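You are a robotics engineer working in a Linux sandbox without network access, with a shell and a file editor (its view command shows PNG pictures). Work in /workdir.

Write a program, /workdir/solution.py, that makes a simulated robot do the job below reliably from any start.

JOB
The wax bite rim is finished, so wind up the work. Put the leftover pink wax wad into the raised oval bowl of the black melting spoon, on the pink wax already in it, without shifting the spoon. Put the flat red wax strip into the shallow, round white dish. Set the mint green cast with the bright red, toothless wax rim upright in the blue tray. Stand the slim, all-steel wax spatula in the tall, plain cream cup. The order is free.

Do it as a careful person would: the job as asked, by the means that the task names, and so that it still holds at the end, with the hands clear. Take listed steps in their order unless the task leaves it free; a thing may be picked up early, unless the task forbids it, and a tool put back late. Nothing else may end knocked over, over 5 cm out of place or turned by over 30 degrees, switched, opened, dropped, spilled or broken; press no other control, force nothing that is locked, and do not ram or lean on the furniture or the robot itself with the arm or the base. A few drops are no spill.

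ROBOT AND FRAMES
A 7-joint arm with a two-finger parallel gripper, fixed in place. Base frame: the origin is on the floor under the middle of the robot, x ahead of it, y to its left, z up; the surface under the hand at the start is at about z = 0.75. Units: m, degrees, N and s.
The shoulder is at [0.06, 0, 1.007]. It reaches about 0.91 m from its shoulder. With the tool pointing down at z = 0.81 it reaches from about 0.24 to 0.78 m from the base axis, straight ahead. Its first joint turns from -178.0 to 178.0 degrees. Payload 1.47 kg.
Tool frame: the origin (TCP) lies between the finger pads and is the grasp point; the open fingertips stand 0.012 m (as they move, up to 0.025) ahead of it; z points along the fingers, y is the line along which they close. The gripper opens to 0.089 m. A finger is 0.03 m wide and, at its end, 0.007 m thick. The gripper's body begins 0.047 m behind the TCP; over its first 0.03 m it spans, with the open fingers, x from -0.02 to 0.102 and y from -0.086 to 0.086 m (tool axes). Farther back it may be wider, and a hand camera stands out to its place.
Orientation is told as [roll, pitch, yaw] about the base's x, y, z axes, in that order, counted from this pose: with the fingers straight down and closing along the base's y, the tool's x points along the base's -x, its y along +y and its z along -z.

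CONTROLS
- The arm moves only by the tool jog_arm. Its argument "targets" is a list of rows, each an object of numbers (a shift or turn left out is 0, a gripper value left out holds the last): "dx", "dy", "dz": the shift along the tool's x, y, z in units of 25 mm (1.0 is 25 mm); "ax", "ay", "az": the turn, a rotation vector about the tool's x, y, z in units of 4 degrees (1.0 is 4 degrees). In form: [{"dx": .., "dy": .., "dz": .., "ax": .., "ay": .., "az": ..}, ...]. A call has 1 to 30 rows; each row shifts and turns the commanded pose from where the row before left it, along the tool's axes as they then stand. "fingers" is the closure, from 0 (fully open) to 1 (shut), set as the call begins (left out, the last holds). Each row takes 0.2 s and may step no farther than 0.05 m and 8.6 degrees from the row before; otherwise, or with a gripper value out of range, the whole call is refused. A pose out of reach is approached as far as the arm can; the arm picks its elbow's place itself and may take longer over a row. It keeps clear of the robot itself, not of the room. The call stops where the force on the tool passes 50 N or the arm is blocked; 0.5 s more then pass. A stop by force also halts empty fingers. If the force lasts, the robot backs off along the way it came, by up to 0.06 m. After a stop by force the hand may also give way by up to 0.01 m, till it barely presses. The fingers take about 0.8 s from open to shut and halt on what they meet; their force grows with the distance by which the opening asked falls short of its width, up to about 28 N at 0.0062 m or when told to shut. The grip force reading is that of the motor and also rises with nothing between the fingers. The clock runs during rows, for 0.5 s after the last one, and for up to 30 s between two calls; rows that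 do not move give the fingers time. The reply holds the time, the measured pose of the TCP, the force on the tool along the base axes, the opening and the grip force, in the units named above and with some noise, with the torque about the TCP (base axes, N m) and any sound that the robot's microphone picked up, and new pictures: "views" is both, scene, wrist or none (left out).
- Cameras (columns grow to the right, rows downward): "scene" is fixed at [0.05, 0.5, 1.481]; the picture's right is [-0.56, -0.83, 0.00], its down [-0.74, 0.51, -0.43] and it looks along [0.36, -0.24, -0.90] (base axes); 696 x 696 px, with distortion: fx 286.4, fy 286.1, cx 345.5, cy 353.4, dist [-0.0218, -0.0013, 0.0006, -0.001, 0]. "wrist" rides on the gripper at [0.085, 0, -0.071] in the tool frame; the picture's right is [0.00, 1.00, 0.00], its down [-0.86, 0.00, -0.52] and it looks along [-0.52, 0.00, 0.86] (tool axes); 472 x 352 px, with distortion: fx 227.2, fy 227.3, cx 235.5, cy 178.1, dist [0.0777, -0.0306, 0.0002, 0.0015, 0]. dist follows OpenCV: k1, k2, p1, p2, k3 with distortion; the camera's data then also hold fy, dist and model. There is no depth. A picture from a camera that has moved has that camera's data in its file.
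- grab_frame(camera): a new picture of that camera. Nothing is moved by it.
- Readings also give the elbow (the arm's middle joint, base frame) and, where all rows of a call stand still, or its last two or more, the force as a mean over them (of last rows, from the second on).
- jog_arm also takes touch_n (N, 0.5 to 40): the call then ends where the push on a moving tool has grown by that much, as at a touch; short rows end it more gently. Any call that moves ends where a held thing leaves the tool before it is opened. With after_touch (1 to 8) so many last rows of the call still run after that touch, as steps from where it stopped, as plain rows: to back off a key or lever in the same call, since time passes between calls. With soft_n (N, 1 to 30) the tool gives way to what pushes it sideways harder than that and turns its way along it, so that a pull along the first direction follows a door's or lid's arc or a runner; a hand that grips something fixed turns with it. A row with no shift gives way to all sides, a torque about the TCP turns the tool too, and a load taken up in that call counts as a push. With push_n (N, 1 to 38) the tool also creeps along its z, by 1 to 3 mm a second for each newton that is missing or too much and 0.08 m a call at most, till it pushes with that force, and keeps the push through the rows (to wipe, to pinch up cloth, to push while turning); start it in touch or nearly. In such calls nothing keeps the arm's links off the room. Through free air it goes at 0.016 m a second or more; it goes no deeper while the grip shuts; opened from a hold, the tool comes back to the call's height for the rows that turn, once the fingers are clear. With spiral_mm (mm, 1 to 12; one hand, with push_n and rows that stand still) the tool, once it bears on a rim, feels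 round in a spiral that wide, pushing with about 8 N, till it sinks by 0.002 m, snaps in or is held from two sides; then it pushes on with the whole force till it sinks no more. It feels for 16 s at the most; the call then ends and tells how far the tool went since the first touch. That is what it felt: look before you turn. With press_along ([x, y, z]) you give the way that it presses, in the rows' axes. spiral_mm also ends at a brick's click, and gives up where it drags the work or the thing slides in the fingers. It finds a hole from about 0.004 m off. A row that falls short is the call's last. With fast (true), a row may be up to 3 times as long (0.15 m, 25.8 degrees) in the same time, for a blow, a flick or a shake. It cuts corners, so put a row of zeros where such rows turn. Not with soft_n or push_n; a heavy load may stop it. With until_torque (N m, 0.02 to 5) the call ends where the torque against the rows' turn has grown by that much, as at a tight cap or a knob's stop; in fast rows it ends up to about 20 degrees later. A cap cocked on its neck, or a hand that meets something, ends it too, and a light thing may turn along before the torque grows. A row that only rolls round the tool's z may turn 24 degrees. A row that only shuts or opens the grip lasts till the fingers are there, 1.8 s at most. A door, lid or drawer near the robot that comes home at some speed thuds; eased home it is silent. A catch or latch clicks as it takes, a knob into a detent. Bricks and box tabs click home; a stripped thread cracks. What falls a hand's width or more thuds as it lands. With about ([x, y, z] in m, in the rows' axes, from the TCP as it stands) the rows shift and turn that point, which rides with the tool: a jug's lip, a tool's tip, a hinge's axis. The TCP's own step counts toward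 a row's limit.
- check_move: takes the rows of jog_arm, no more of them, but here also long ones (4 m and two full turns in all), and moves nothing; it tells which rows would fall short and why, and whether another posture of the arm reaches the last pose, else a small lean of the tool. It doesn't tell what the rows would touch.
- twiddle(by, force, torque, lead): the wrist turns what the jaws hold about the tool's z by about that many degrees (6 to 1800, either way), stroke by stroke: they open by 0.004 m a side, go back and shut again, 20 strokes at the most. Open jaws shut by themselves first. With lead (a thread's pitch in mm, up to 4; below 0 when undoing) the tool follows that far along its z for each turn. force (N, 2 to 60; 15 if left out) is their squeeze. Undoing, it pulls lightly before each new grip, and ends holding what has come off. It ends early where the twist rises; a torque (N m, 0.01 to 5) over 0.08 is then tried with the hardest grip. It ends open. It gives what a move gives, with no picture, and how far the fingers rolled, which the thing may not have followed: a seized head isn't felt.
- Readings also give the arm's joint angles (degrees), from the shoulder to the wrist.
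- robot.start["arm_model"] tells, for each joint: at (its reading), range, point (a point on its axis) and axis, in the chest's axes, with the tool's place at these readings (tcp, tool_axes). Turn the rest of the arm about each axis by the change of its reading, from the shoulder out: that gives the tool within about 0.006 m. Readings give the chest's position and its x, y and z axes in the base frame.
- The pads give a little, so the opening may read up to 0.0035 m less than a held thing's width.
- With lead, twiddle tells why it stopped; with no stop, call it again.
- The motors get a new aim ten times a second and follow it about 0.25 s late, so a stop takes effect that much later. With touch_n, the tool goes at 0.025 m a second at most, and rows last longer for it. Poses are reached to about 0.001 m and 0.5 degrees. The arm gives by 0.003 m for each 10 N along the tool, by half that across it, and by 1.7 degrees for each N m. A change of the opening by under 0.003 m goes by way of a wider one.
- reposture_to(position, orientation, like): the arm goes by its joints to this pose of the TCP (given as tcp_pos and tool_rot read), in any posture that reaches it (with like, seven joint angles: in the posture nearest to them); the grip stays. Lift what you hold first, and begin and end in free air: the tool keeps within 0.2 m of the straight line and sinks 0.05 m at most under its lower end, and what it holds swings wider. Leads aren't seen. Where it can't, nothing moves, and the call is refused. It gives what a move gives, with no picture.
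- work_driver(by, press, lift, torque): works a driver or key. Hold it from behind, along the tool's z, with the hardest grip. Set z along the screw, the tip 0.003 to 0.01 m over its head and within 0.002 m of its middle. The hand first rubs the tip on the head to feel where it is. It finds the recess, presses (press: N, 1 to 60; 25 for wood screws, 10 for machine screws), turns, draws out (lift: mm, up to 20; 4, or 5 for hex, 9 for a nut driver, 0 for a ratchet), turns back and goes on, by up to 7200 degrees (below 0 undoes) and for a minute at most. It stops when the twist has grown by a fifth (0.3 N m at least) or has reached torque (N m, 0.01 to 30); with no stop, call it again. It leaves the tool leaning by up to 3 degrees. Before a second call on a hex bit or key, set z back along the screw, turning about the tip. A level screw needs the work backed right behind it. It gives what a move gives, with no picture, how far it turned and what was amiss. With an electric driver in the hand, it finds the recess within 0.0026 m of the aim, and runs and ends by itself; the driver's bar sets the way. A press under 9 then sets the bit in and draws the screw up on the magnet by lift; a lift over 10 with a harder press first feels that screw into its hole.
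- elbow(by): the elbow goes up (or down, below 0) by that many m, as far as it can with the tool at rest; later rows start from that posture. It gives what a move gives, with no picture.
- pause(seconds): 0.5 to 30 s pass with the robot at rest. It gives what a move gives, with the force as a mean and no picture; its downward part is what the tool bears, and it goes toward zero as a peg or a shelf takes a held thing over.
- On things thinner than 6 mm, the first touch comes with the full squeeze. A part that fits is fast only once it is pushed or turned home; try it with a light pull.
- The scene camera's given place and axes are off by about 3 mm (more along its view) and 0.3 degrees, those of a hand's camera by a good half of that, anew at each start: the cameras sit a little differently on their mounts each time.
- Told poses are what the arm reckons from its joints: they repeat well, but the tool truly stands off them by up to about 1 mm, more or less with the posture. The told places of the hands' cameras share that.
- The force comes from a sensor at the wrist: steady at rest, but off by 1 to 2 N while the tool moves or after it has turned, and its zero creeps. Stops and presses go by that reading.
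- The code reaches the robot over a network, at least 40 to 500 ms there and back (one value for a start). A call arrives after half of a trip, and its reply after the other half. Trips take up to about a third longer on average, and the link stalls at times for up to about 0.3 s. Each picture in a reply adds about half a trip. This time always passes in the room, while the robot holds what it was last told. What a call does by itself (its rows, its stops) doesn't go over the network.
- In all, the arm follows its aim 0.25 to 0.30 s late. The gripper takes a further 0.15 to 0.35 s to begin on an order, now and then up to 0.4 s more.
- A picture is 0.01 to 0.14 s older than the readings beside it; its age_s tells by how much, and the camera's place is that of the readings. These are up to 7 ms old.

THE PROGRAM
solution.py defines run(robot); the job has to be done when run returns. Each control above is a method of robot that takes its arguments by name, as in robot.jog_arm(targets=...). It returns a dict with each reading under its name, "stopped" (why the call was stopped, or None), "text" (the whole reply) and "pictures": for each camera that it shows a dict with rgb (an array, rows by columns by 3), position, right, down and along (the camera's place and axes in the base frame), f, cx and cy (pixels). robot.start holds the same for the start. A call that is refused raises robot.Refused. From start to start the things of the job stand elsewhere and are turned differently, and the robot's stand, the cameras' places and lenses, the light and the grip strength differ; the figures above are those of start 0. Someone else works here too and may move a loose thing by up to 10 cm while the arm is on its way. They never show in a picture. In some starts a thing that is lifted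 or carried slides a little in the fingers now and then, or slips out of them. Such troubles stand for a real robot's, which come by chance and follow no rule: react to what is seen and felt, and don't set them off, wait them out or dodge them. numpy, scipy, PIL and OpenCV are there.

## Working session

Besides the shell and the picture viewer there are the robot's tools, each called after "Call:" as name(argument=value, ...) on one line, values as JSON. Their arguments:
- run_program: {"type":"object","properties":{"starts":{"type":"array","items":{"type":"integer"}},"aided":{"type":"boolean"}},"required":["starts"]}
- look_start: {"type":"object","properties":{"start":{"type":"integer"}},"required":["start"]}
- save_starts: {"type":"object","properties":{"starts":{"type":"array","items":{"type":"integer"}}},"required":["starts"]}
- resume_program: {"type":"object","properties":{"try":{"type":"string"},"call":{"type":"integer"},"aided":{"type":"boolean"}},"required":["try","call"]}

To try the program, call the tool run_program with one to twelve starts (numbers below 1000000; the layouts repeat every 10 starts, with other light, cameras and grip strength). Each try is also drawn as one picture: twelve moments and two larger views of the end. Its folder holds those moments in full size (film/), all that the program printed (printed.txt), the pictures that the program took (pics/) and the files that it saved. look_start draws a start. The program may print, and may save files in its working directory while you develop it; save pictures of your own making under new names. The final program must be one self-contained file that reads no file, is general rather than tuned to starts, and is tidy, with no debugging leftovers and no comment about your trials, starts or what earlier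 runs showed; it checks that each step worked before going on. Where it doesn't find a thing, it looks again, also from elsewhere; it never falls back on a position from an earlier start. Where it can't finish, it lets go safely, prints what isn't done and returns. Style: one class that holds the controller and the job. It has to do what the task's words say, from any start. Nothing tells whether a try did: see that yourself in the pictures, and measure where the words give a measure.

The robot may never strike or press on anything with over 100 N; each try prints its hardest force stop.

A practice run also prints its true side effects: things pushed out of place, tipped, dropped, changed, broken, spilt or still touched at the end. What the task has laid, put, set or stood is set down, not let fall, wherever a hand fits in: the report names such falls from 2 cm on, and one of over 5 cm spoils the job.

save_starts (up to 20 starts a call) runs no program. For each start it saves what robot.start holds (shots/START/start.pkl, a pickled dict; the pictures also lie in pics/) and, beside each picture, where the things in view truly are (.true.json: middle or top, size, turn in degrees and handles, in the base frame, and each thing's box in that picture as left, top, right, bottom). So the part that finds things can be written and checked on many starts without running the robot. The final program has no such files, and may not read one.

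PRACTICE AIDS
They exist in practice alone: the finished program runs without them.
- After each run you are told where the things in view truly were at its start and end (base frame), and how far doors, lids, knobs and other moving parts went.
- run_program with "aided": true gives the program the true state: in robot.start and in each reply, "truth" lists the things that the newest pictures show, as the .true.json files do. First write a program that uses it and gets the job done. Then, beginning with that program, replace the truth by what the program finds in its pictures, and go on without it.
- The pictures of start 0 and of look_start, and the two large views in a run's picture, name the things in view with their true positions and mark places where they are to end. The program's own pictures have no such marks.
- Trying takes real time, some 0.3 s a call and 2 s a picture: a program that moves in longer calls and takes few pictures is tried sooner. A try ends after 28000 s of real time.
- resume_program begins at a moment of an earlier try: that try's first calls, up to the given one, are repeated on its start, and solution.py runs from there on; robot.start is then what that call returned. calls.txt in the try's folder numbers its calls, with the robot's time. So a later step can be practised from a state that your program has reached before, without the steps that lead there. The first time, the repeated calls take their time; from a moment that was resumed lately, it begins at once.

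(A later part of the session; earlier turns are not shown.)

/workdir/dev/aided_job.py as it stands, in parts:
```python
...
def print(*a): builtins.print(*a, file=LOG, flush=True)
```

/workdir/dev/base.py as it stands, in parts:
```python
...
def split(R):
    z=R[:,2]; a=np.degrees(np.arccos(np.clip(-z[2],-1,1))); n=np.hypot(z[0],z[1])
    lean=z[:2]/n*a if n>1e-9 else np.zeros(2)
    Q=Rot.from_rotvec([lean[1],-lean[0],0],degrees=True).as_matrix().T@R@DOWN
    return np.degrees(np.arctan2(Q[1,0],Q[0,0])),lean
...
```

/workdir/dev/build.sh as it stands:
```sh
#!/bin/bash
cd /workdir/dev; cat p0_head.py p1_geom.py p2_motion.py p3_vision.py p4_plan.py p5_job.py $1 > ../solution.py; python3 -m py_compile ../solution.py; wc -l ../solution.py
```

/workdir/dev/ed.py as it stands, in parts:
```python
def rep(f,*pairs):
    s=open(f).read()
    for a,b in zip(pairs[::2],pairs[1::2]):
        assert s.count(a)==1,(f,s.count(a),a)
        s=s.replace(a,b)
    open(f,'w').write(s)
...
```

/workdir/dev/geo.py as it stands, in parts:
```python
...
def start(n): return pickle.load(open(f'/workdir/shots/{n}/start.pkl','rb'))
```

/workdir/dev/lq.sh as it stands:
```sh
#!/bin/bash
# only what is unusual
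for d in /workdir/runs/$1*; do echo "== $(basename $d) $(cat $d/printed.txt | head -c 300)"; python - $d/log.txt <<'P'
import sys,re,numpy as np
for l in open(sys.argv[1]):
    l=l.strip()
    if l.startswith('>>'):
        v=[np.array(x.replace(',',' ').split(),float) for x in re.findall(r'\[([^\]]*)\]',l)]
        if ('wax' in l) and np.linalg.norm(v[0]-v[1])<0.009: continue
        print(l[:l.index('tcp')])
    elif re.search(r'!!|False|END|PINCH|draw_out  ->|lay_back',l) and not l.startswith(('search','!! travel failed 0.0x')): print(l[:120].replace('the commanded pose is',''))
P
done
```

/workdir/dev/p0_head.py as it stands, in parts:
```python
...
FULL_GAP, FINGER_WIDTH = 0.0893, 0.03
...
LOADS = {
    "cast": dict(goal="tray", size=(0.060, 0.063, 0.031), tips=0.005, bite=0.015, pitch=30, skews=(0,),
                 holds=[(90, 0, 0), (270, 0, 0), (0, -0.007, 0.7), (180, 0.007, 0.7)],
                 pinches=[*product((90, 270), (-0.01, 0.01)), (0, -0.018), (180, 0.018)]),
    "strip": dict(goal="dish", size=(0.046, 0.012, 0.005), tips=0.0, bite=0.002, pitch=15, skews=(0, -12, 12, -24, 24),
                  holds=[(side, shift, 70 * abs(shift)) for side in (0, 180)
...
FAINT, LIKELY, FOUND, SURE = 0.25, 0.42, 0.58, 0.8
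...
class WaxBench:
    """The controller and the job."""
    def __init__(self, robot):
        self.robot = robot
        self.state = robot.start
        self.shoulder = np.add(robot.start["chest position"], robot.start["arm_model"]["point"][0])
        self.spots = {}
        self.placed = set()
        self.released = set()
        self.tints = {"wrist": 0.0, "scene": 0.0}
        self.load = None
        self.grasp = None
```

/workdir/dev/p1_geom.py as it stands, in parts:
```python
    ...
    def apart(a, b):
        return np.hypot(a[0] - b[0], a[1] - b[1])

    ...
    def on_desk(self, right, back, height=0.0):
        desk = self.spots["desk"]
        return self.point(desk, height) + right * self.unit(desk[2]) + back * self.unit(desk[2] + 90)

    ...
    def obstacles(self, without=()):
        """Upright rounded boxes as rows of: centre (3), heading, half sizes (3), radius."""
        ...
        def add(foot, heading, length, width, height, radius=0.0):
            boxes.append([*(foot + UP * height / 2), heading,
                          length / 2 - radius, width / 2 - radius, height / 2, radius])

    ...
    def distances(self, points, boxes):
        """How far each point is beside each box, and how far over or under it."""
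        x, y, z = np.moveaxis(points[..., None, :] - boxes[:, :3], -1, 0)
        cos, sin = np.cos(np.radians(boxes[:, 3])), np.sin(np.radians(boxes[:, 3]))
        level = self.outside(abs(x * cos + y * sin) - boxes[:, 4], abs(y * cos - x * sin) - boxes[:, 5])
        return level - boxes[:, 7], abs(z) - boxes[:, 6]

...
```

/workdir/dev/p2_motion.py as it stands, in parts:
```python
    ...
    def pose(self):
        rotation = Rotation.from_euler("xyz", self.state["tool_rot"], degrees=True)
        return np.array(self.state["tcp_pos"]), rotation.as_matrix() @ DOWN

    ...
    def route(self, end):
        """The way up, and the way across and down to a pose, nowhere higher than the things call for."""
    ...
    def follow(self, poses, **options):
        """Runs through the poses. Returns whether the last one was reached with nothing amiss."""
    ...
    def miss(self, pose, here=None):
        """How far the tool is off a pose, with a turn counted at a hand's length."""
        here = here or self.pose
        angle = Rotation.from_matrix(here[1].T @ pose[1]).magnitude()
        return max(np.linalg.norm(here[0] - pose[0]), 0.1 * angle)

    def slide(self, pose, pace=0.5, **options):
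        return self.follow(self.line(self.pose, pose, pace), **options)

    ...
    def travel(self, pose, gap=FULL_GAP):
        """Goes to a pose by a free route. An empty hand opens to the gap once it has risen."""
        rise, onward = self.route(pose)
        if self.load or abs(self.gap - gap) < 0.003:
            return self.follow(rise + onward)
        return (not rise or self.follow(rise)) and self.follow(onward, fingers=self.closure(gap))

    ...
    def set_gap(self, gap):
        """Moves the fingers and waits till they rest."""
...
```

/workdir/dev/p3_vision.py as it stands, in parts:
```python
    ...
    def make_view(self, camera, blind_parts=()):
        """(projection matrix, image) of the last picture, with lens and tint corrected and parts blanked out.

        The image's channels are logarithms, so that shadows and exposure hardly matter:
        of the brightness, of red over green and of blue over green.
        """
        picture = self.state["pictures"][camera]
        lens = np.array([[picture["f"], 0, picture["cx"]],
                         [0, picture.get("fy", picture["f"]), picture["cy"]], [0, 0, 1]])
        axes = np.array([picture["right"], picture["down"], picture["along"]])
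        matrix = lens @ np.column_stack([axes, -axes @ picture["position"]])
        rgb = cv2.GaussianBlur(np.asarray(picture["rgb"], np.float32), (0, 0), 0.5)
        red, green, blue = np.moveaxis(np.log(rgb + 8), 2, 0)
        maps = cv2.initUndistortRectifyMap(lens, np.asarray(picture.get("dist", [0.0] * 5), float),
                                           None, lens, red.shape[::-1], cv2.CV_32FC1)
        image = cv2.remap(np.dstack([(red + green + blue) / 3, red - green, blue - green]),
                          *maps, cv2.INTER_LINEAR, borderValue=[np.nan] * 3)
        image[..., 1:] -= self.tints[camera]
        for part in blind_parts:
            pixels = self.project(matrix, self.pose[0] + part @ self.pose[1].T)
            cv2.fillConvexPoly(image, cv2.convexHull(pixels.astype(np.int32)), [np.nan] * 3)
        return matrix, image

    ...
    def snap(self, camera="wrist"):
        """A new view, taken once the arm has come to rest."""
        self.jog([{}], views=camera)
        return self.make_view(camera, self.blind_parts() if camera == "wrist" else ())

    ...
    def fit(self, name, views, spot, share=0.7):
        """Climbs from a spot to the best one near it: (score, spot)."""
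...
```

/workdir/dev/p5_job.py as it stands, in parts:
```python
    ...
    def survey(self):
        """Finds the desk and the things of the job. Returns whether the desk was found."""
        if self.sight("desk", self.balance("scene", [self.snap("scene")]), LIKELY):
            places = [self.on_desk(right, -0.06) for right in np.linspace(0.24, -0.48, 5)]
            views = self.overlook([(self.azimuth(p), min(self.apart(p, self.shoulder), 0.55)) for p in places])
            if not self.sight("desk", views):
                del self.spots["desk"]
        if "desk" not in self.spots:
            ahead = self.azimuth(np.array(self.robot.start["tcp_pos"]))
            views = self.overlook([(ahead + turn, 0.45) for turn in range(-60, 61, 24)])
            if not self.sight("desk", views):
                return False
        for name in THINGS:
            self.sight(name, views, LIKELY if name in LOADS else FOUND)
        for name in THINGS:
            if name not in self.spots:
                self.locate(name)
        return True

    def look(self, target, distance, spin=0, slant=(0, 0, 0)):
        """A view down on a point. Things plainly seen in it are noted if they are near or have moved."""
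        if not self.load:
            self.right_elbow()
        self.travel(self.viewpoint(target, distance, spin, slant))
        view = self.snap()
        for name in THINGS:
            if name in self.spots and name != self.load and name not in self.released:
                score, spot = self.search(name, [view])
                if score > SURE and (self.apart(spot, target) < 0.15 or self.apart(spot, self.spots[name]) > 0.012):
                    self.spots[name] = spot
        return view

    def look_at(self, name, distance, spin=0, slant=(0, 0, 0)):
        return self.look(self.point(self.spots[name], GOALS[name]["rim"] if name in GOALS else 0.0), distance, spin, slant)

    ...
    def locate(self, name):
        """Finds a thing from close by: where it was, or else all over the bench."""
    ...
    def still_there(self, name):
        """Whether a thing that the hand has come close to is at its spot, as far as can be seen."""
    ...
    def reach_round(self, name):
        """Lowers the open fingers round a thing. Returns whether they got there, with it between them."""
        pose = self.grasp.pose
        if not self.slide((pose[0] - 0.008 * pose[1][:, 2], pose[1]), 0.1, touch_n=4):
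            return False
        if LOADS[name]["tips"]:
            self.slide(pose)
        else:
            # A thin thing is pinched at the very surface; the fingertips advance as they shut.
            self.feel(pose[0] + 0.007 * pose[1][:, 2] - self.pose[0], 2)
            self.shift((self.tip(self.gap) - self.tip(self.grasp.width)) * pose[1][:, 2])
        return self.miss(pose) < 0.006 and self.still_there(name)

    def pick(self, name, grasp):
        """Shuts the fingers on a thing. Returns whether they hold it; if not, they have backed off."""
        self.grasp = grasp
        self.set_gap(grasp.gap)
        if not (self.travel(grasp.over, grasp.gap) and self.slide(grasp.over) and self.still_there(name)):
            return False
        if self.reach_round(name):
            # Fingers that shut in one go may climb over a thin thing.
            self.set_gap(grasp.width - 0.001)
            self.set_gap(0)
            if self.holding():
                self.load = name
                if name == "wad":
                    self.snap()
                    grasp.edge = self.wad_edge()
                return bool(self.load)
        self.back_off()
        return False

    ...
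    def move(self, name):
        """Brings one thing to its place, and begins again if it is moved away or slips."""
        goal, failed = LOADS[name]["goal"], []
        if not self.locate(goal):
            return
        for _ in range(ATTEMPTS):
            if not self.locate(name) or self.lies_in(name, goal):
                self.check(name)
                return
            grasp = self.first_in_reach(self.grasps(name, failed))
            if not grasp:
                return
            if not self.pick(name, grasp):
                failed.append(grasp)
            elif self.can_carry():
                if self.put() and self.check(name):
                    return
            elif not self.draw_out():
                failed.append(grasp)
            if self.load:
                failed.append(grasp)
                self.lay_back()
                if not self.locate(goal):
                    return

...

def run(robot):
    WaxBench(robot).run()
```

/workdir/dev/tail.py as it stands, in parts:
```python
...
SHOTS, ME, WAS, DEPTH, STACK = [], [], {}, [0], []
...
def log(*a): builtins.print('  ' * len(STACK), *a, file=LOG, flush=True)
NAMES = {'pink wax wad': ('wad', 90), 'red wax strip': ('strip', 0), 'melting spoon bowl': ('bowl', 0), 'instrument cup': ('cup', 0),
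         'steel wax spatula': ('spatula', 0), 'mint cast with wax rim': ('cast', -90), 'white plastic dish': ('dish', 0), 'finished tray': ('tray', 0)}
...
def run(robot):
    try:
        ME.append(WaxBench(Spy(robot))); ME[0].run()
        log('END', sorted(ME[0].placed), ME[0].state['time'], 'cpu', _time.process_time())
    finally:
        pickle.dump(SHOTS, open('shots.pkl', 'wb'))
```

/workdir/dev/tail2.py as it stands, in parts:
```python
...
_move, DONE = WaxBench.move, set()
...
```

```bash
cd /workdir/dev; python - <<'P'
from ed import *
rep('p0_head.py',"""        self.load = None
""","""        self.mount_error = np.zeros(3)
        self.load = None
""")
rep('p3_vision.py',"""        matrix = lens @ np.column_stack([axes, -axes @ picture["position"]])
""","""        eye = picture["position"] + self.pose[1] @ self.mount_error * (camera == "wrist")
        matrix = lens @ np.column_stack([axes, -axes @ eye])
""")
rep('p5_job.py',"""                self.locate(name)
        return True

""","""                self.locate(name)
        self.calibrate()
        return True

    def calibrate(self):
        \"\"\"Learns how the hand camera sits on its mount, from how things seem to shift as it turns about.\"\"\"
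        views, rotations, shifts = [], [], []
        for spin in (-90, 90):
            views.append(self.look(self.on_desk(0.0, -0.06), 0.3, spin))
            rotations.append(self.pose[1])
        for name in self.spots.keys() - {"desk"}:
            (score, spot), (other_score, other) = (self.fit(name, [view], self.spots[name]) for view in views)
            if min(score, other_score) > SURE and self.apart(spot, other) < 0.015:
                shifts.append((spot - other)[:2])
        if shifts:
            self.mount_error = np.linalg.lstsq((rotations[1] - rotations[0])[:2], np.median(shifts, axis=0), rcond=0.3)[0]

""",
"""Returns whether they got there, with it between them.""","""Returns whether they got there.""",
"""        return self.miss(pose) < 0.006 and self.still_there(name)

    def pick(self, name, grasp):""","""        return self.miss(pose) < 0.006

    def pick(self, name, grasp, by_touch=False):""",
"""        if not (self.travel(grasp.over, grasp.gap) and self.slide(grasp.over) and self.still_there(name)):
            return False
        if self.reach_round(name):""","""        arrived = self.travel(grasp.over, grasp.gap) and self.slide(grasp.over)
        if not (arrived and (by_touch or self.still_there(name))):
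            return False
        if self.reach_round(name) and (by_touch or self.still_there(name)):""",
"""if not self.pick(name, grasp):""","""if not self.pick(name, grasp, by_touch=len(failed) >= 2):""")
rep('p5_job.py',"""        if shifts:
            self.mount_error = np.linalg.lstsq((rotations[1] - rotations[0])[:2], np.median(shifts, axis=0), rcond=0.3)[0]
""","""        if shifts and rotations[0][:, 1] @ rotations[1][:, 1] < 0:
            self.mount_error = np.linalg.pinv((rotations[1] - rotations[0])[:2]) @ np.median(shifts, axis=0)
""")
s=open('tail.py').read()
s=s.replace("log('END', sorted(ME[0].placed),","log('END', np.round(1000 * ME[0].mount_error, 1), sorted(ME[0].placed),")
open('tail.py','w').write(s)
s=s.replace('def run(robot):','''DONE, RNG = set(), []
_travel = WaxBench.travel
def _dropping(w, pose, gap=FULL_GAP):
    n = w.load
    if not n or n in DONE: return _travel(w, pose, gap)
    DONE.add(n)
    rng = np.random.default_rng(int(w.robot.start['pictures']['scene']['f'] * 1000) + len(DONE))
    path = sum(w.route(pose), [])
    if n == 'wad' and rng.random() < .6:
        DONE.discard(n); return _travel(w, pose, gap)
    fine = [w.pose] + path; boxes = w.obstacles(); boxes = boxes[boxes[:, 2] < .9]; opts = []
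    for i in range(len(path)):
        for f in (.25, .5, .75, 1):
            p = fine[i][0] + f * (fine[i + 1][0] - fine[i][0]); c = p + path[i][1] @ w.grasp.load_pose[0]
            opts.append((i, p, w.distances(c, boxes)[0].min(), c))
    risky = [o for o in opts if o[2] < 0.4 * LOADS[n]['size'][0]] or opts
    i, p, d, c = risky[rng.integers(len(risky))]
    w.follow(path[:i] + [(p, path[i][1])])
    log('!! DROP', n, '%.3f' % d, np.round(c, 3))
    if w.load: w.set_gap(w.gap + .012); w.set_gap(0)
    if not w.load:
        w.snap(); log('!! LIES', [(t['centre'], t['tilt']) for t in w.state['truth'] if NAMES.get(t['name'], [0])[0] == n], '#%d' % len(SHOTS))
    return False
WaxBench.travel = _dropping
def run(robot):''')
open('tail4.py','w').write(s)
P
./build.sh
```

```text
1311 ../solution.py
```

Call:
run_program(starts=[50,57])

```text
start 50: the program ran to its end; ended at 285 s after 164 calls; force stops 0; side effects: none; picture: runs/017_start50/film.png
truly, at the start (base frame, m): pink wax wad middle [0.216, 0.509, 0.76], turned -164.0 degrees; melting spoon bowl top [0.387, 0.282, 0.815], turned -45.0 degrees; red wax strip middle [0.53, 0.187, 0.752], turned -142.0 degrees; white plastic dish middle [0.222, 0.628, 0.758], turned -131.0 degrees; mint cast with wax rim middle [0.391, 0.453, 0.766], turned 59.0 degrees; finished tray top [0.018, 0.598, 0.754], turned 141.0 degrees; steel wax spatula middle [0.517, 0.339, 0.754], turned -21.0 degrees; instrument cup middle [0.361, 0.089, 0.798], turned -114.0 degrees; yellow note middle [0.37, 0.679, 1.027], turned -45.0 degrees; beige note middle [0.452, 0.598, 1.012], turned -45.0 degrees; wax melting spoon middle [0.351, 0.313, 0.787], turned -45.0 degrees; cream note middle [0.504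, 0.536, 1.012], turned -45.0 degrees; blue job tray middle [0.018, 0.598, 0.765], turned 141.0 degrees
truly, at the end (base frame, m): pink wax wad middle [0.387, 0.283, 0.828], turned -135.0 degrees; melting spoon bowl top [0.387, 0.282, 0.815], turned -45.0 degrees; red wax strip middle [0.22, 0.629, 0.756], turned -74.0 degrees; white plastic dish middle [0.222, 0.628, 0.758], turned -131.0 degrees; mint cast with wax rim middle [0.017, 0.598, 0.769], turned 51.0 degrees; finished tray top [0.018, 0.598, 0.754], turned 141.0 degrees; steel wax spatula middle [0.362, 0.074, 0.826], turned -85.0 degrees; instrument cup middle [0.361, 0.089, 0.798], turned -114.0 degrees; blue job tray middle [0.018, 0.598, 0.765], turned 141.0 degrees; wax melting spoon middle [0.351, 0.313, 0.787], turned -45.0 degrees
truly, parts that move: tooth case lid turns from 0 (shut) to 150 (open) degrees: -0 at the start, -0 to -0 on the way, -0 at the end; tooth case lid turns from 0 (shut) to 150 (open) degrees: -0 at the start, -0 to -0 on the way, -0 at the end; tooth case lid turns from 0 (shut) to 150 (open) degrees: -0 at the start, -0 to -0 on the way, -0 at the end; tooth case lid turns from 0 (shut) to 150 (open) degrees: -0 at the start, -0 to -0 on the way, -0 at the end; tooth case lid turns from 0 (shut) to 150 (open) degrees: -0 at the start, -0 to -0 on the way, -0 at the end; tooth case lid turns from 0 (shut) to 150 (open) degrees: -0 at the start, -0 to -0 on the way, -0 at the end

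start 57: the program ran to its end; ended at 419 s after 212 calls; force stops 0; side effects: none; picture: runs/017_start57/film.png
truly, at the start (base frame, m): pink wax wad middle [0.363, 0.269, 0.76], turned -74.0 degrees; melting spoon bowl top [0.523, -0.025, 0.815], turned -90.0 degrees; red wax strip middle [0.381, 0.067, 0.752], turned 93.0 degrees; white plastic dish middle [0.66, 0.386, 0.758], turned -123.0 degrees; mint cast with wax rim middle [0.672, 0.202, 0.766], turned -5.0 degrees; finished tray top [0.424, 0.458, 0.754], turned -100.0 degrees; steel wax spatula middle [0.63, -0.07, 0.754], turned -97.0 degrees; instrument cup middle [0.448, -0.158, 0.798], turned -102.0 degrees; yellow note middle [0.792, 0.268, 1.027], turned -90.0 degrees; wax melting spoon middle [0.52, 0.023, 0.787], turned -90.0 degrees; beige note middle [0.793, 0.153, 1.012], turned -90.0 degrees; blue job tray middle [0.424, 0.458, 0.765], turned -100.0 degrees; cream note middle [0.785, 0.072, 1.012], turned -90.0 degrees
truly, at the end (base frame, m): pink wax wad middle [0.524, -0.024, 0.828], turned -179.0 degrees; melting spoon bowl top [0.523, -0.025, 0.815], turned -90.0 degrees; red wax strip middle [0.653, 0.383, 0.756], turned 33.0 degrees; white plastic dish middle [0.66, 0.386, 0.758], turned -123.0 degrees; mint cast with wax rim middle [0.426, 0.458, 0.769], turned 79.0 degrees; finished tray top [0.424, 0.458, 0.754], turned -100.0 degrees; steel wax spatula middle [0.444, -0.178, 0.831], turned -98.0 degrees; instrument cup middle [0.448, -0.158, 0.798], turned -102.0 degrees; blue job tray middle [0.424, 0.458, 0.765], turned -100.0 degrees
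truly, parts that move: tooth case lid turns from 0 (shut) to 150 (open) degrees: -0 at the start, -0 to -0 on the way, -0 at the end; tooth case lid turns from 0 (shut) to 150 (open) degrees: -0 at the start, -0 to -0 on the way, -0 at the end; tooth case lid turns from 0 (shut) to 150 (open) degrees: -0 at the start, -0 to -0 on the way, -0 at the end; tooth case lid turns from 0 (shut) to 150 (open) degrees: -0 at the start, -0 to -0 on the way, -0 at the end; tooth case lid turns from 0 (shut) to 150 (open) degrees: -0 at the start, -0 to -0 on the way, -0 at the end; tooth case lid turns from 0 (shut) to 150 (open) degrees: -0 at the start, -0 to -0 on the way, -0 at the end; tooth case lid turns from 0 (shut) to 150 (open) degrees: -0 at the start, -0 to -0 on the way, -0 at the end; tooth case lid turns from 0 (shut) to 150 (open) degrees: -0 at the start, -0 to -0 on the way, -0 at the end
```

```bash
cd /workdir/dev; mkdir -p v10; cp p?_*.py ../solution.py v10/; ./build.sh tail4.py
```

```text
1392 ../solution.py
```

Call:
run_program(starts=[60,61,62,63,65,68], aided=true)

```text
start 60: the program ran to its end; ended at 575 s after 271 calls; force stops 0; side effects: none; picture: runs/018_start60/film.png
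truly, at the start (base frame, m): pink wax wad middle [0.216, 0.509, 0.76], turned -164.0 degrees; melting spoon bowl top [0.387, 0.282, 0.815], turned -45.0 degrees; red wax strip middle [0.53, 0.187, 0.752], turned -142.0 degrees; white plastic dish middle [0.222, 0.628, 0.758], turned -131.0 degrees; mint cast with wax rim middle [0.391, 0.453, 0.766], turned 59.0 degrees; finished tray top [0.018, 0.598, 0.754], turned 141.0 degrees; steel wax spatula middle [0.517, 0.339, 0.754], turned -21.0 degrees; instrument cup middle [0.361, 0.089, 0.798], turned -114.0 degrees; blue job tray middle [0.018, 0.598, 0.765], turned 141.0 degrees; wax melting spoon middle [0.351, 0.313, 0.787], turned -45.0 degrees; yellow note middle [0.37, 0.679, 1.027], turned -45.0 degrees
truly, at the end (base frame, m): pink wax wad middle [0.388, 0.283, 0.828], turned -133.0 degrees; melting spoon bowl top [0.387, 0.282, 0.815], turned -45.0 degrees; red wax strip middle [0.222, 0.624, 0.756], turned -105.0 degrees; white plastic dish middle [0.22, 0.629, 0.758], turned -131.0 degrees; mint cast with wax rim middle [0.017, 0.6, 0.769], turned 51.0 degrees; finished tray top [0.017, 0.597, 0.754], turned 141.0 degrees; steel wax spatula middle [0.362, 0.073, 0.826], turned -96.0 degrees; instrument cup middle [0.361, 0.089, 0.798], turned -114.0 degrees; blue job tray middle [0.017, 0.597, 0.765], turned 141.0 degrees; wax melting spoon middle [0.351, 0.313, 0.787], turned -45.0 degrees; yellow note middle [0.37, 0.679, 1.027], turned -45.0 degrees
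truly, parts that move: tooth case lid turns from 0 (shut) to 150 (open) degrees: -0 at the start, -0 to -0 on the way, -0 at the end; tooth case lid turns from 0 (shut) to 150 (open) degrees: -0 at the start, -0 to -0 on the way, -0 at the end; tooth case lid turns from 0 (shut) to 150 (open) degrees: -0 at the start, -0 to -0 on the way, -0 at the end; tooth case lid turns from 0 (shut) to 150 (open) degrees: -0 at the start, -0 to -0 on the way, -0 at the end; tooth case lid turns from 0 (shut) to 150 (open) degrees: -0 at the start, -0 to -0 on the way, -0 at the end; tooth case lid turns from 0 (shut) to 150 (open) degrees: -0 at the start, -0 to -0 on the way, -0 at the end; tooth case lid turns from 0 (shut) to 150 (open) degrees: -0 at the start, -0 to -0 on the way, -0 at the end; tooth case lid turns from 0 (shut) to 150 (open) degrees: -0 at the start, -0 to -0 on the way, -0 at the end

start 61: the program ran to its end; ended at 569 s after 320 calls; force stops 0; side effects: rim cast tipped; rim cast was dropped, not set down; mint cast with wax rim was let fall 6 cm into its place; picture: runs/018_start61/film.png
truly, at the start (base frame, m): pink wax wad middle [0.209, 0.356, 0.76], turned 165.0 degrees; melting spoon bowl top [0.422, 0.388, 0.815], turned -45.0 degrees; red wax strip middle [0.331, 0.276, 0.752], turned 138.0 degrees; white plastic dish middle [0.178, 0.768, 0.758], turned -6.0 degrees; mint cast with wax rim middle [0.42, 0.618, 0.766], turned 147.0 degrees; finished tray top [0.028, 0.646, 0.754], turned -104.0 degrees; steel wax spatula middle [0.612, 0.482, 0.754], turned -137.0 degrees; instrument cup middle [0.502, 0.296, 0.798], turned 78.0 degrees; blue job tray middle [0.028, 0.646, 0.765], turned -104.0 degrees
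truly, at the end (base frame, m): pink wax wad middle [0.423, 0.389, 0.828], turned -133.0 degrees; melting spoon bowl top [0.422, 0.388, 0.815], turned -45.0 degrees; red wax strip middle [0.178, 0.767, 0.756], turned -130.0 degrees; white plastic dish middle [0.178, 0.768, 0.758], turned -5.0 degrees; mint cast with wax rim middle [0.02, 0.691, 0.769], turned -117.0 degrees; finished tray top [0.028, 0.648, 0.754], turned -104.0 degrees; steel wax spatula middle [0.438, 0.436, 0.753], turned 140.0 degrees; instrument cup middle [0.502, 0.296, 0.798], turned 78.0 degrees; wax melting spoon middle [0.387, 0.419, 0.787], turned -45.0 degrees; blue job tray middle [0.028, 0.648, 0.765], turned -104.0 degrees
truly, parts that move: tooth case lid turns from 0 (shut) to 150 (open) degrees: -0 at the start, -0 to -0 on the way, -0 at the end; tooth case lid turns from 0 (shut) to 150 (open) degrees: -0 at the start, -0 to -0 on the way, -0 at the end; tooth case lid turns from 0 (shut) to 150 (open) degrees: -0 at the start, -0 to -0 on the way, -0 at the end; tooth case lid turns from 0 (shut) to 150 (open) degrees: -0 at the start, -0 to -0 on the way, -0 at the end; tooth case lid turns from 0 (shut) to 150 (open) degrees: -0 at the start, -0 to -0 on the way, -0 at the end; tooth case lid turns from 0 (shut) to 150 (open) degrees: -0 at the start, -0 to -0 on the way, -0 at the end; tooth case lid turns from 0 (shut) to 150 (open) degrees: -0 at the start, -0 to -0 on the way, -0 at the end; lighter button slides from 0 (shut) to 4 (open) mm: -0 at the start, -0 to -0 on the way, -0 at the end
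Not done: the cast was not seen in the tray.
Not done: the spatula was not seen in the cup.

start 62: the program ran to its end; ended at 872 s after 470 calls; force stops 0; side effects: rim cast tipped; wax spatula was dropped, not set down; mint cast with wax rim was let fall 4 cm into its place; picture: runs/018_start62/film.png
truly, at the start (base frame, m): pink wax wad middle [0.326, 0.186, 0.76], turned 92.0 degrees; melting spoon bowl top [0.387, 0.353, 0.815], turned -45.0 degrees; red wax strip middle [0.226, 0.301, 0.752], turned 141.0 degrees; white plastic dish middle [0.145, 0.761, 0.758], turned 15.0 degrees; mint cast with wax rim middle [0.399, 0.601, 0.766], turned 0.0 degrees; finished tray top [0.117, 0.479, 0.754], turned 84.0 degrees; steel wax spatula middle [0.455, 0.456, 0.754], turned 133.0 degrees; instrument cup middle [0.426, 0.216, 0.798], turned -72.0 degrees; wax melting spoon middle [0.351, 0.384, 0.787], turned -45.0 degrees; blue job tray middle [0.117, 0.479, 0.765], turned 84.0 degrees; cream note middle [0.504, 0.606, 1.012], turned -45.0 degrees; beige note middle [0.452, 0.669, 1.012], turned -45.0 degrees
truly, at the end (base frame, m): pink wax wad middle [0.388, 0.355, 0.828], turned 49.0 degrees; melting spoon bowl top [0.388, 0.354, 0.815], turned -43.0 degrees; red wax strip middle [0.168, 0.828, 0.756], turned -34.0 degrees; white plastic dish middle [0.168, 0.827, 0.758], turned 16.0 degrees; mint cast with wax rim middle [0.097, 0.492, 0.78], turned -139.0 degrees; finished tray top [0.115, 0.48, 0.754], turned 85.0 degrees; steel wax spatula middle [0.392, 0.346, 0.753], turned 164.0 degrees; instrument cup middle [0.426, 0.216, 0.798], turned -73.0 degrees; blue job tray middle [0.115, 0.48, 0.765], turned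 85.0 degrees; wax melting spoon middle [0.352, 0.385, 0.787], turned -43.0 degrees; yellow note middle [0.37, 0.75, 1.027], turned -45.0 degrees
truly, parts that move: tooth case lid turns from 0 (shut) to 150 (open) degrees: -0 at the start, -0 to -0 on the way, -0 at the end; tooth case lid turns from 0 (shut) to 150 (open) degrees: -0 at the start, -0 to -0 on the way, -0 at the end; tooth case lid turns from 0 (shut) to 150 (open) degrees: -0 at the start, -0 to -0 on the way, -0 at the end; tooth case lid turns from 0 (shut) to 150 (open) degrees: -0 at the start, -0 to -0 on the way, -0 at the end; tooth case lid turns from 0 (shut) to 150 (open) degrees: -0 at the start, -0 to -0 on the way, -0 at the end; tooth case lid turns from 0 (shut) to 150 (open) degrees: -0 at the start, -0 to -0 on the way, -0 at the end; tooth case lid turns from 0 (shut) to 150 (open) degrees: -0 at the start, -0 to -0 on the way, -0 at the end; tooth case lid turns from 0 (shut) to 150 (open) degrees: -0 at the start, -0 to -0 on the way, -0 at the end
Not done: the cast was not seen in the tray.
Not done: the spatula was not seen in the cup.

start 63: the program ran to its end; ended at 434 s after 261 calls; force stops 0; side effects: mint cast with wax rim was let fall 3 cm into its place; picture: runs/018_start63/film.png
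truly, at the start (base frame, m): pink wax wad middle [0.149, 0.301, 0.76], turned 55.0 degrees; melting spoon bowl top [0.387, 0.282, 0.815], turned -45.0 degrees; red wax strip middle [0.409, 0.145, 0.752], turned -120.0 degrees; white plastic dish middle [0.209, 0.672, 0.758], turned -11.0 degrees; mint cast with wax rim middle [0.407, 0.521, 0.766], turned 171.0 degrees; finished tray top [0.116, 0.45, 0.754], turned -170.0 degrees; steel wax spatula middle [0.474, 0.363, 0.754], turned 111.0 degrees; instrument cup middle [0.528, 0.189, 0.798], turned -121.0 degrees; beige note middle [0.452, 0.598, 1.012], turned -45.0 degrees; cream note middle [0.504, 0.536, 1.012], turned -45.0 degrees; yellow note middle [0.37, 0.679, 1.027], turned -45.0 degrees; yellow study cast middle [0.507, 0.677, 1.074], turned -55.0 degrees; blue study cast middle [0.571, 0.613, 1.071], turned -43.0 degrees; wax melting spoon middle [0.351, 0.313, 0.787], turned -45.0 degrees; cream study cast middle [0.635, 0.549, 1.074], turned -31.0 degrees; white note middle [0.656, 0.392, 1.012], turned -45.0 degrees
truly, at the end (base frame, m): pink wax wad middle [0.385, 0.283, 0.828], turned 48.0 degrees; melting spoon bowl top [0.387, 0.282, 0.815], turned -45.0 degrees; red wax strip middle [0.203, 0.665, 0.756], turned 49.0 degrees; white plastic dish middle [0.209, 0.672, 0.758], turned -11.0 degrees; mint cast with wax rim middle [0.164, 0.462, 0.782], turned -87.0 degrees; finished tray top [0.117, 0.45, 0.754], turned -170.0 degrees; steel wax spatula middle [0.525, 0.21, 0.832], turned 95.0 degrees; instrument cup middle [0.528, 0.189, 0.798], turned -121.0 degrees; blue job tray middle [0.117, 0.45, 0.765], turned -170.0 degrees; wax melting spoon middle [0.351, 0.313, 0.787],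 turned -45.0 degrees; yellow note middle [0.37, 0.679, 1.027], turned -45.0 degrees; beige note middle [0.452, 0.598, 1.012], turned -45.0 degrees; cream note middle [0.504, 0.536, 1.012], turned -45.0 degrees
truly, parts that move: tooth case lid turns from 0 (shut) to 150 (open) degrees: -0 at the start, -0 to -0 on the way, -0 at the end; tooth case lid turns from 0 (shut) to 150 (open) degrees: -0 at the start, -0 to -0 on the way, -0 at the end; tooth case lid turns from 0 (shut) to 150 (open) degrees: -0 at the start, -0 to -0 on the way, -0 at the end; tooth case lid turns from 0 (shut) to 150 (open) degrees: -0 at the start, -0 to -0 on the way, -0 at the end; tooth case lid turns from 0 (shut) to 150 (open) degrees: -0 at the start, -0 to -0 on the way, -0 at the end; tooth case lid turns from 0 (shut) to 150 (open) degrees: -0 at the start, -0 to -0 on the way, -0 at the end; tooth case lid turns from 0 (shut) to 150 (open) degrees: -0 at the start, -0 to -0 on the way, -0 at the end; tooth case lid turns from 0 (shut) to 150 (open) degrees: -0 at the start, -0 to -0 on the way, -0 at the end
Not done: the cast was not seen in the tray.

start 65: the program ran to its end; ended at 805 s after 426 calls; force stops 0; side effects: rim cast tipped; rim cast was dropped, not set down; mint cast with wax rim was let fall 6 cm into its place; picture: runs/018_start65/film.png
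truly, at the start (base frame, m): pink wax wad middle [0.298, 0.51, 0.76], turned -51.0 degrees; melting spoon bowl top [0.422, 0.317, 0.815], turned -45.0 degrees; red wax strip middle [0.428, 0.393, 0.752], turned -64.0 degrees; white plastic dish middle [0.23, 0.717, 0.758], turned -97.0 degrees; mint cast with wax rim middle [0.419, 0.526, 0.766], turned 79.0 degrees; finished tray top [0.109, 0.518, 0.754], turned 34.0 degrees; steel wax spatula middle [0.526, 0.41, 0.754], turned 153.0 degrees; instrument cup middle [0.479, 0.234, 0.798], turned -135.0 degrees; wax melting spoon middle [0.387, 0.349, 0.787], turned -45.0 degrees; white note middle [0.691, 0.427, 1.012], turned -45.0 degrees; torch head middle [0.725, 0.265, 0.828], turned -45.0 degrees; cream note middle [0.539, 0.571, 1.012], turned -45.0 degrees; alcohol torch bottle middle [0.725, 0.266, 0.807], turned -45.0 degrees; beige note middle [0.488, 0.633, 1.012], turned -45.0 degrees; wick holder middle [0.59, 0.492, 0.777], turned -45.0 degrees; oilcloth mat middle [0.533, 0.506, 0.75], turned -45.0 degrees
truly, at the end (base frame, m): pink wax wad middle [0.423, 0.318, 0.828], turned -137.0 degrees; melting spoon bowl top [0.422, 0.317, 0.815], turned -45.0 degrees; red wax strip middle [0.23, 0.716, 0.756], turned 16.0 degrees; white plastic dish middle [0.23, 0.717, 0.758], turned -97.0 degrees; mint cast with wax rim middle [0.108, 0.534, 0.769], turned -138.0 degrees; finished tray top [0.108, 0.518, 0.754], turned 34.0 degrees; instrument cup middle [0.479, 0.234, 0.798], turned -135.0 degrees; blue job tray middle [0.108, 0.518, 0.765], turned 34.0 degrees; wax melting spoon middle [0.387, 0.349, 0.787], turned -45.0 degrees; yellow note middle [0.406, 0.715, 1.027], turned -45.0 degrees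; beige note middle [0.488, 0.633, 1.012], turned -45.0 degrees; cream note middle [0.539, 0.571, 1.012], turned -45.0 degrees
truly, parts that move: tooth case lid turns from 0 (shut) to 150 (open) degrees: -0 at the start, -0 to -0 on the way, -0 at the end; tooth case lid turns from 0 (shut) to 150 (open) degrees: -0 at the start, -0 to -0 on the way, -0 at the end; tooth case lid turns from 0 (shut) to 150 (open) degrees: -0 at the start, -0 to -0 on the way, -0 at the end; tooth case lid turns from 0 (shut) to 150 (open) degrees: -0 at the start, -0 to -0 on the way, -0 at the end; tooth case lid turns from 0 (shut) to 150 (open) degrees: -0 at the start, -0 to -0 on the way, -0 at the end; tooth case lid turns from 0 (shut) to 150 (open) degrees: -0 at the start, -0 to -0 on the way, -0 at the end; tooth case lid turns from 0 (shut) to 150 (open) degrees: -0 at the start, -0 to -0 on the way, -0 at the end; tooth case lid turns from 0 (shut) to 150 (open) degrees: -0 at the start, -0 to -0 on the way, -0 at the end
Not done: the cast was not seen in the tray.

start 68: the program ran to its end; ended at 653 s after 365 calls; force stops 0; side effects: rim cast tipped; picture: runs/018_start68/film.png
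truly, at the start (base frame, m): pink wax wad middle [0.359, 0.228, 0.76], turned 115.0 degrees; melting spoon bowl top [0.523, -0.074, 0.815], turned -90.0 degrees; red wax strip middle [0.366, -0.083, 0.752], turned 155.0 degrees; white plastic dish middle [0.632, 0.297, 0.758], turned 4.0 degrees; mint cast with wax rim middle [0.653, 0.104, 0.766], turned 53.0 degrees; finished tray top [0.455, 0.451, 0.754], turned -169.0 degrees; steel wax spatula middle [0.649, -0.126, 0.754], turned 94.0 degrees; instrument cup middle [0.534, -0.223, 0.798], turned 151.0 degrees; wax melting spoon middle [0.52, -0.027, 0.787], turned -90.0 degrees; torch head middle [0.7, -0.326, 0.828], turned -90.0 degrees; white note middle [0.791, -0.187, 1.012], turned -90.0 degrees; alcohol torch bottle middle [0.7, -0.325, 0.807], turned -90.0 degrees
truly, at the end (base frame, m): pink wax wad middle [0.522, -0.073, 0.828], turned 3.0 degrees; melting spoon bowl top [0.523, -0.074, 0.815], turned -90.0 degrees; red wax strip middle [0.639, 0.301, 0.756], turned -152.0 degrees; white plastic dish middle [0.632, 0.297, 0.758], turned 4.0 degrees; mint cast with wax rim middle [0.455, 0.446, 0.784], turned 2.0 degrees; finished tray top [0.455, 0.451, 0.754], turned -169.0 degrees; steel wax spatula middle [0.551, -0.208, 0.834], turned -138.0 degrees; instrument cup middle [0.534, -0.223, 0.798], turned 151.0 degrees; wax melting spoon middle [0.52, -0.027, 0.787], turned -90.0 degrees; yellow note middle [0.792, 0.218, 1.027], turned -90.0 degrees; blue job tray middle [0.455, 0.451, 0.765], turned -169.0 degrees; beige note middle [0.793, 0.103, 1.012], turned -90.0 degrees; cream note middle [0.785, 0.022, 1.012], turned -90.0 degrees
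truly, parts that move: tooth case lid turns from 0 (shut) to 150 (open) degrees: -0 at the start, -0 to -0 on the way, -0 at the end; tooth case lid turns from 0 (shut) to 150 (open) degrees: -0 at the start, -0 to -0 on the way, -0 at the end; tooth case lid turns from 0 (shut) to 150 (open) degrees: -0 at the start, -0 to -0 on the way, -0 at the end; tooth case lid turns from 0 (shut) to 150 (open) degrees: -0 at the start, -0 to -0 on the way, -0 at the end; tooth case lid turns from 0 (shut) to 150 (open) degrees: -0 at the start, -0 to -0 on the way, -0 at the end; tooth case lid turns from 0 (shut) to 150 (open) degrees: -0 at the start, -0 to -0 on the way, -0 at the end; tooth case lid turns from 0 (shut) to 150 (open) degrees: -0 at the start, -0 to -0 on the way, -0 at the end; tooth case lid turns from 0 (shut) to 150 (open) degrees: -0 at the start, -0 to -0 on the way, -0 at the end
Not done: the cast was not seen in the tray.
```

```bash
cd /workdir/dev; ./lq.sh 018 | grep -v "^put  -> False\|travel failed\|^>>" | cut -c1-110 | uniq -c | cut -c6-
```

```text
 1 == 018_start60 
 1 !! DROP cast 0.001 [0.035 0.527 0.813]
 1 lay_back  ... t 94.9
 1 lay_back  -> None z 0.8511 gap 0.0347
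 1 !! DROP strip 0.018 [0.234 0.611 0.788]
 1 !! LIES [([0.235, 0.61, 0.763], 16)] #24
 1 !! DROP spatula -0.021 [0.37  0.081 0.944]
 1 !! LIES [([0.362, 0.073, 0.826], 102)] #42
 1 !! short 541.1 ['out of reach, approached as far as the arm can: row 2 (row 2: the arm is stretched; short by 
 1 !! short 544.1 ['out of reach, approached as far as the arm can: row 1 (row 1: the arm is stretched; short by 
 1 locate spatula -> False z 0.8507 gap 0.0888
 1 END [0.4 0.3 0.1] ['cast', 'spatula', 'strip', 'wad'] 575.1 cpu 35.643447382
 1 == 018_start61 Not done: the cast was not seen in the tray.
 1 Not done: the spatula was not seen in the cup.
 1 !! DROP cast 0.002 [0.075 0.644 0.827]
 1 !! LIES [([0.02, 0.691, 0.769], 179)] #15
 1 locate cast -> False z 0.9548 gap 0.0887
 1 check cast -> False z 0.9237 gap 0.0887
 1 !! DROP strip 0.016 [0.197 0.707 0.791]
 1 !! LIES [([0.199, 0.707, 0.752], 0)] #39
 1 way 0 of 21 cost 10.4 spin -41 lean 0 gap 0.023 w 0.012 PINCH x 0.028
 1 can_carry  -> False z 0.7754 gap 0.0122
 1 draw_out  -> True z 0.826 gap 0.0265
 1 !! DROP spatula 0.017 [0.521 0.342 0.922]
 1 !! LIES [([0.438, 0.436, 0.753], 120)] #60
 1 !! NO WAY 0
 1 locate cast -> False z 0.9545 gap 0.0887
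 1 check cast -> False z 0.9243 gap 0.0887
 1 !! NO WAY 0
 1 locate cast -> False z 0.9543 gap 0.0887
 1 check cast -> False z 0.9239 gap 0.0887
 1 !! NO WAY 0
 1 END [-0.7 -0.9 -0.3] ['strip', 'wad'] 568.9 cpu 38.428199648
 1 == 018_start62 Not done: the cast was not seen in the tray.
 1 Not done: the spatula was not seen in the cup.
 1 !! DROP cast 0.000 [0.166 0.501 0.826]
 1 !! LIES [([0.097, 0.492, 0.78], 151)] #13
 1 locate cast -> False z 0.9544 gap 0.0888
 1 check cast -> False z 0.9243 gap 0.0888
 1 !! DROP strip 0.016 [0.178 0.709 0.79 ]
 1 !! LIES [([0.183, 0.71, 0.752], 0)] #37
 1 way 0 of 27 cost 14.5 spin 47 lean 50 gap 0.078 w 0.046 PINCH x -0.013
 1 feel  -> False z 0.772 gap 0.0781
 1 can_carry  -> False z 0.7767 gap 0.048
 1 draw_out  -> True z 0.8274 gap 0.0616
 1 !! DROP spatula 0.027 [0.439 0.275 0.935]
 1 !! LIES [([0.364, 0.297, 0.753], 120)] #58
 1 way 0 of 72 cost 10.2 spin -74 lean 22 gap 0.024 w 0.006 PINCH x 0.025
 1 pick spatula -> False z 0.8243 gap 0.024
 1 !! 478.4 stopped in row 19: the held thing left the tool;  [0.387, 0.2568, 0.9812] 0.0
 1 locate spatula -> False z 0.8734 gap 0.0888
 1 cup_is_used  -> False z 0.99 gap 0.0888
 1 cup_is_used  -> False z 0.9889 gap 0.0888
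 1 cup_is_used  -> False z 0.9894 gap 0.0888
 1 check spatula -> False z 0.9894 gap 0.0888
 1 locate cast -> False z 0.9936 gap 0.0888
 1 check cast -> False z 0.9246 gap 0.0888
 1 !! short 627.0 ['out of reach, approached as far as the arm can: row 8 (row 8: joint 4 at its end (1 is at the
 1 still_there spatula -> False z 0.8297 gap 0.0323
 1 pick spatula -> False z 0.8297 gap 0.0323
 1 locate spatula -> False z 0.8943 gap 0.0888
 1 cup_is_used  -> False z 0.9889 gap 0.0888
 1 cup_is_used  -> False z 0.9885 gap 0.0888
 1 cup_is_used  -> False z 0.9895 gap 0.0888
 1 check spatula -> False z 0.9895 gap 0.0888
 1 locate cast -> False z 0.9946 gap 0.0888
 1 check cast -> False z 0.9233 gap 0.0888
 1 locate spatula -> False z 0.8766 gap 0.0888
 1 cup_is_used  -> False z 0.9894 gap 0.0888
 1 cup_is_used  -> False z 0.9884 gap 0.0888
 1 cup_is_used  -> False z 0.9897 gap 0.0888
 1 check spatula -> False z 0.9897 gap 0.0888
 1 END [-1.5 -0.4 -0.5] ['strip', 'wad'] 872.3 cpu 53.903150617
 1 == 018_start63 Not done: the cast was not seen in the tray.
 1 !! DROP cast 0.000 [0.185 0.468 0.823]
 1 !! LIES [([0.167, 0.464, 0.783], 31)] #13
 1 !! NO WAY 0
 1 !! DROP strip 0.018 [0.218 0.608 0.787]
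 1 !! LIES [([0.219, 0.605, 0.761], 21)] #20
 1 still_there wad -> False z 0.7799 gap 0.0519
 1 pick wad -> False z 0.835 gap 0.0519
 1 !! DROP spatula 0.010 [0.518 0.233 0.963]
 1 !! LIES [([0.502, 0.315, 0.754], 0)] #42
 1 check cast -> False z 0.9252 gap 0.0888
 1 check cast -> False z 0.9237 gap 0.0888
 1 END [-0.3  0.2 -0.1] ['spatula', 'strip', 'wad'] 434.2 cpu 34.3637787
 1 == 018_start65 Not done: the cast was not seen in the tray.
 1 !! DROP cast -0.004 [0.16  0.578 0.826]
 1 !! LIES [([0.189, 0.603, 0.78], 92)] #13
 1 still_there cast -> False z 0.8317 gap 0.0889
 1 pick cast -> False z 0.8317 gap 0.0889
 1 still_there cast -> False z 0.8318 gap 0.0889
 1 pick cast -> False z 0.8318 gap 0.0889
 1 !! NO WAY 0
 1 !! DROP strip 0.013 [0.262 0.666 0.786]
 1 !! LIES [([0.258, 0.666, 0.752], 0)] #48
 1 way 0 of 34 cost 9.8 spin 47 lean 0 gap 0.084 w 0.046 PINCH x 0.006
 1 feel  -> False z 0.7663 gap 0.0837
 1 can_carry  -> False z 0.7753 gap 0.0473
 1 draw_out  -> True z 0.8262 gap 0.0608
 1 !! DROP spatula 0.010 [0.475 0.277 0.929]
 1 !! LIES [([0.476, 0.306, 0.753], 0)] #69
 1 touch_down  False [ 0.2 -0.  32.1] 0.0632
 1 !! 644.4 stopped in row 4: the held thing left the tool;   [0.1246, 0.4959, 0.9117] 0.0
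 1 locate cast -> False z 0.9534 gap 0.0889
 1 check cast -> False z 0.9243 gap 0.0889
 1 locate cast -> False z 0.9537 gap 0.0889
 1 check cast -> False z 0.9241 gap 0.0889
 1 END [-0.8  1.9 -0.3] ['spatula', 'strip', 'wad'] 804.7 cpu 48.601842978
 1 == 018_start68 Not done: the cast was not seen in the tray.
 1 !! DROP cast 0.005 [0.468 0.391 0.812]
 1 !! LIES [([0.524, 0.357, 0.78], 90)] #13
 1 still_there cast -> False z 0.83 gap 0.0887
 1 pick cast -> False z 0.83 gap 0.0887
 1 check cast -> False z 0.9248 gap 0.0887
 1 check cast -> False z 0.9238 gap 0.0887
 1 !! DROP strip 0.009 [0.588 0.261 0.787]
 1 !! LIES [([0.585, 0.256, 0.762], 23)] #46
 1 !! DROP spatula 0.017 [ 0.558 -0.178  0.896]
 1 !! LIES [([0.651, -0.186, 0.754], 0)] #64
 1 can_carry  -> False z 0.7799 gap 0.0072
 1 draw_out  -> True z 0.8309 gap 0.0209
 1 check cast -> False z 0.9236 gap 0.0887
 1 check cast -> False z 0.9248 gap 0.0887
 1 END [-1.7  0.9 -0.6] ['spatula', 'strip', 'wad'] 653.1 cpu 40.33614546
```

```bash
cd /workdir/runs; python - <<'P'
import glob,re,collections,numpy as np
D=collections.defaultdict(list)
for f in sorted(glob.glob('0*/log.txt')):
    if f[:3] in('011','018'): continue
    n=None
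    for l in open(f):
        l=l.strip()
        m=re.match(r'pick (\w+)',l)
        if m: n=m[1]
        m=re.match(r'touch_down +True \[(.*)\]',l)
        if m: D[n].append(float(m[1].split()[2]))
        if 'left the tool' in l: print(f[:11],n,l[:8],l[l.rfind('['):])
        m=re.match(r'wad_edge +-> (\S+)',l)
        if m: D['edge'].append(round(1000*float(m[1])))
for n in D: print(n,sorted(D[n]) if n!='edge' else D[n])
P
ls -d 00[6-9]* 010* 013* 016* | wc -l; grep -l "left the tool" 00[2-7]*/printed.txt
```

```text
007_start16 None !! 90.3  ['stopped in row 18: the held thing left the tool; the commanded pose is now the measured one']
007_start16 None !! 116.4 ['stopped in row 5: the held thing left the tool; the commanded pose is now the measured one']
007_start8/ None !! 89.2  ['stopped in row 9: the held thing left the tool; the commanded pose is now the measured one']
009_start25 strip !! 136.2 [0.48, 0.334, 0.7866] 0.0
009_start26 strip !! 231.6 [0.2211, 0.6561, 0.8088] 0.0
009_start26 strip !! 604.2 [0.2407, 0.5956, 0.7774] 0.0
009_start29 strip !! 116.2 [0.2926, 0.6504, 0.811] 0.0
009_start29 strip !! 160.2 [0.3413, 0.5205, 0.7955] 0.0
013_start30 cast !! 116.1 [0.0588, 0.5352, 0.8235] 0.0045
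013_start32 wad !! 361.4 [0.3848, 0.4859, 0.8022] 0.0
013_start34 strip !! 250.3 [0.3609, 0.2235, 0.7808] 0.0
013_start39 spatula !! 419.6 [0.4782, 0.5395, 0.832] 0.0
016_start41 strip !! 115.7 [0.1899, 0.6276, 0.8121] 0.0
016_start42 cast !! 57.3  [0.2274, 0.5353, 0.8318] 0.0
016_start48 cast !! 58.0  [0.477, 0.3057, 0.8177] 0.0
cast [-0.7, -0.0, -0.0, 0.1, 0.2, 0.2, 0.3, 0.3, 0.4, 0.4, 0.4, 0.5, 0.5, 0.7, 0.7, 0.7, 0.7, 0.8, 0.8, 1.1, 1.2, 1.3, 1.3, 1.6, 2.1, 2.3, 4.9, 7.4, 7.6, 7.9, 9.0]
strip [0.9, 1.0, 1.0, 1.1, 1.3, 1.4, 1.5, 1.6, 1.6, 1.7, 1.7, 1.8, 2.0, 2.2, 2.3, 2.5, 2.5, 2.5, 2.6, 2.7, 2.9, 2.9, 2.9, 2.9, 2.9, 3.1, 3.1, 3.1, 3.2, 3.2, 3.2, 3.3, 3.3, 3.6, 3.6, 3.9, 4.0, 4.0, 4.6, 5.1, 5.9, 6.6]
edge [22, 23, 25, 26, 19, 20, 20, 20, 23, 22, 26, 24, 21, 21, 20, 21, 25, 28, 13, 13, 23, 25, 25, 24, 23, 23, 23, 21, 38, 24, 20, 18, 27, 29, 23, 10, 8, 25, 24, 31, 21, 20, 22, 12, 2, 42, 24, 3, 3, 23, 24, 23, 26, 23, 26, 29, 31, 24, 26, 23, 26, 24, 19, 19, 20, 23, 20, 22, 23, 16, 16]
spatula [-6.6, -6.4, -4.9, -3.4, -3.4, -2.6, -2.1, -1.6, -1.4, -1.1, -1.1, -0.7, -0.6, -0.6, -0.3, -0.3, -0.2, 0.1, 0.4, 0.9, 1.4, 1.6, 1.6, 1.7, 1.8, 1.8, 1.9, 2.1, 2.2, 4.6, 5.3]
wad [0.8, 0.9, 1.3, 2.0]
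45
005_start1/printed.txt
```

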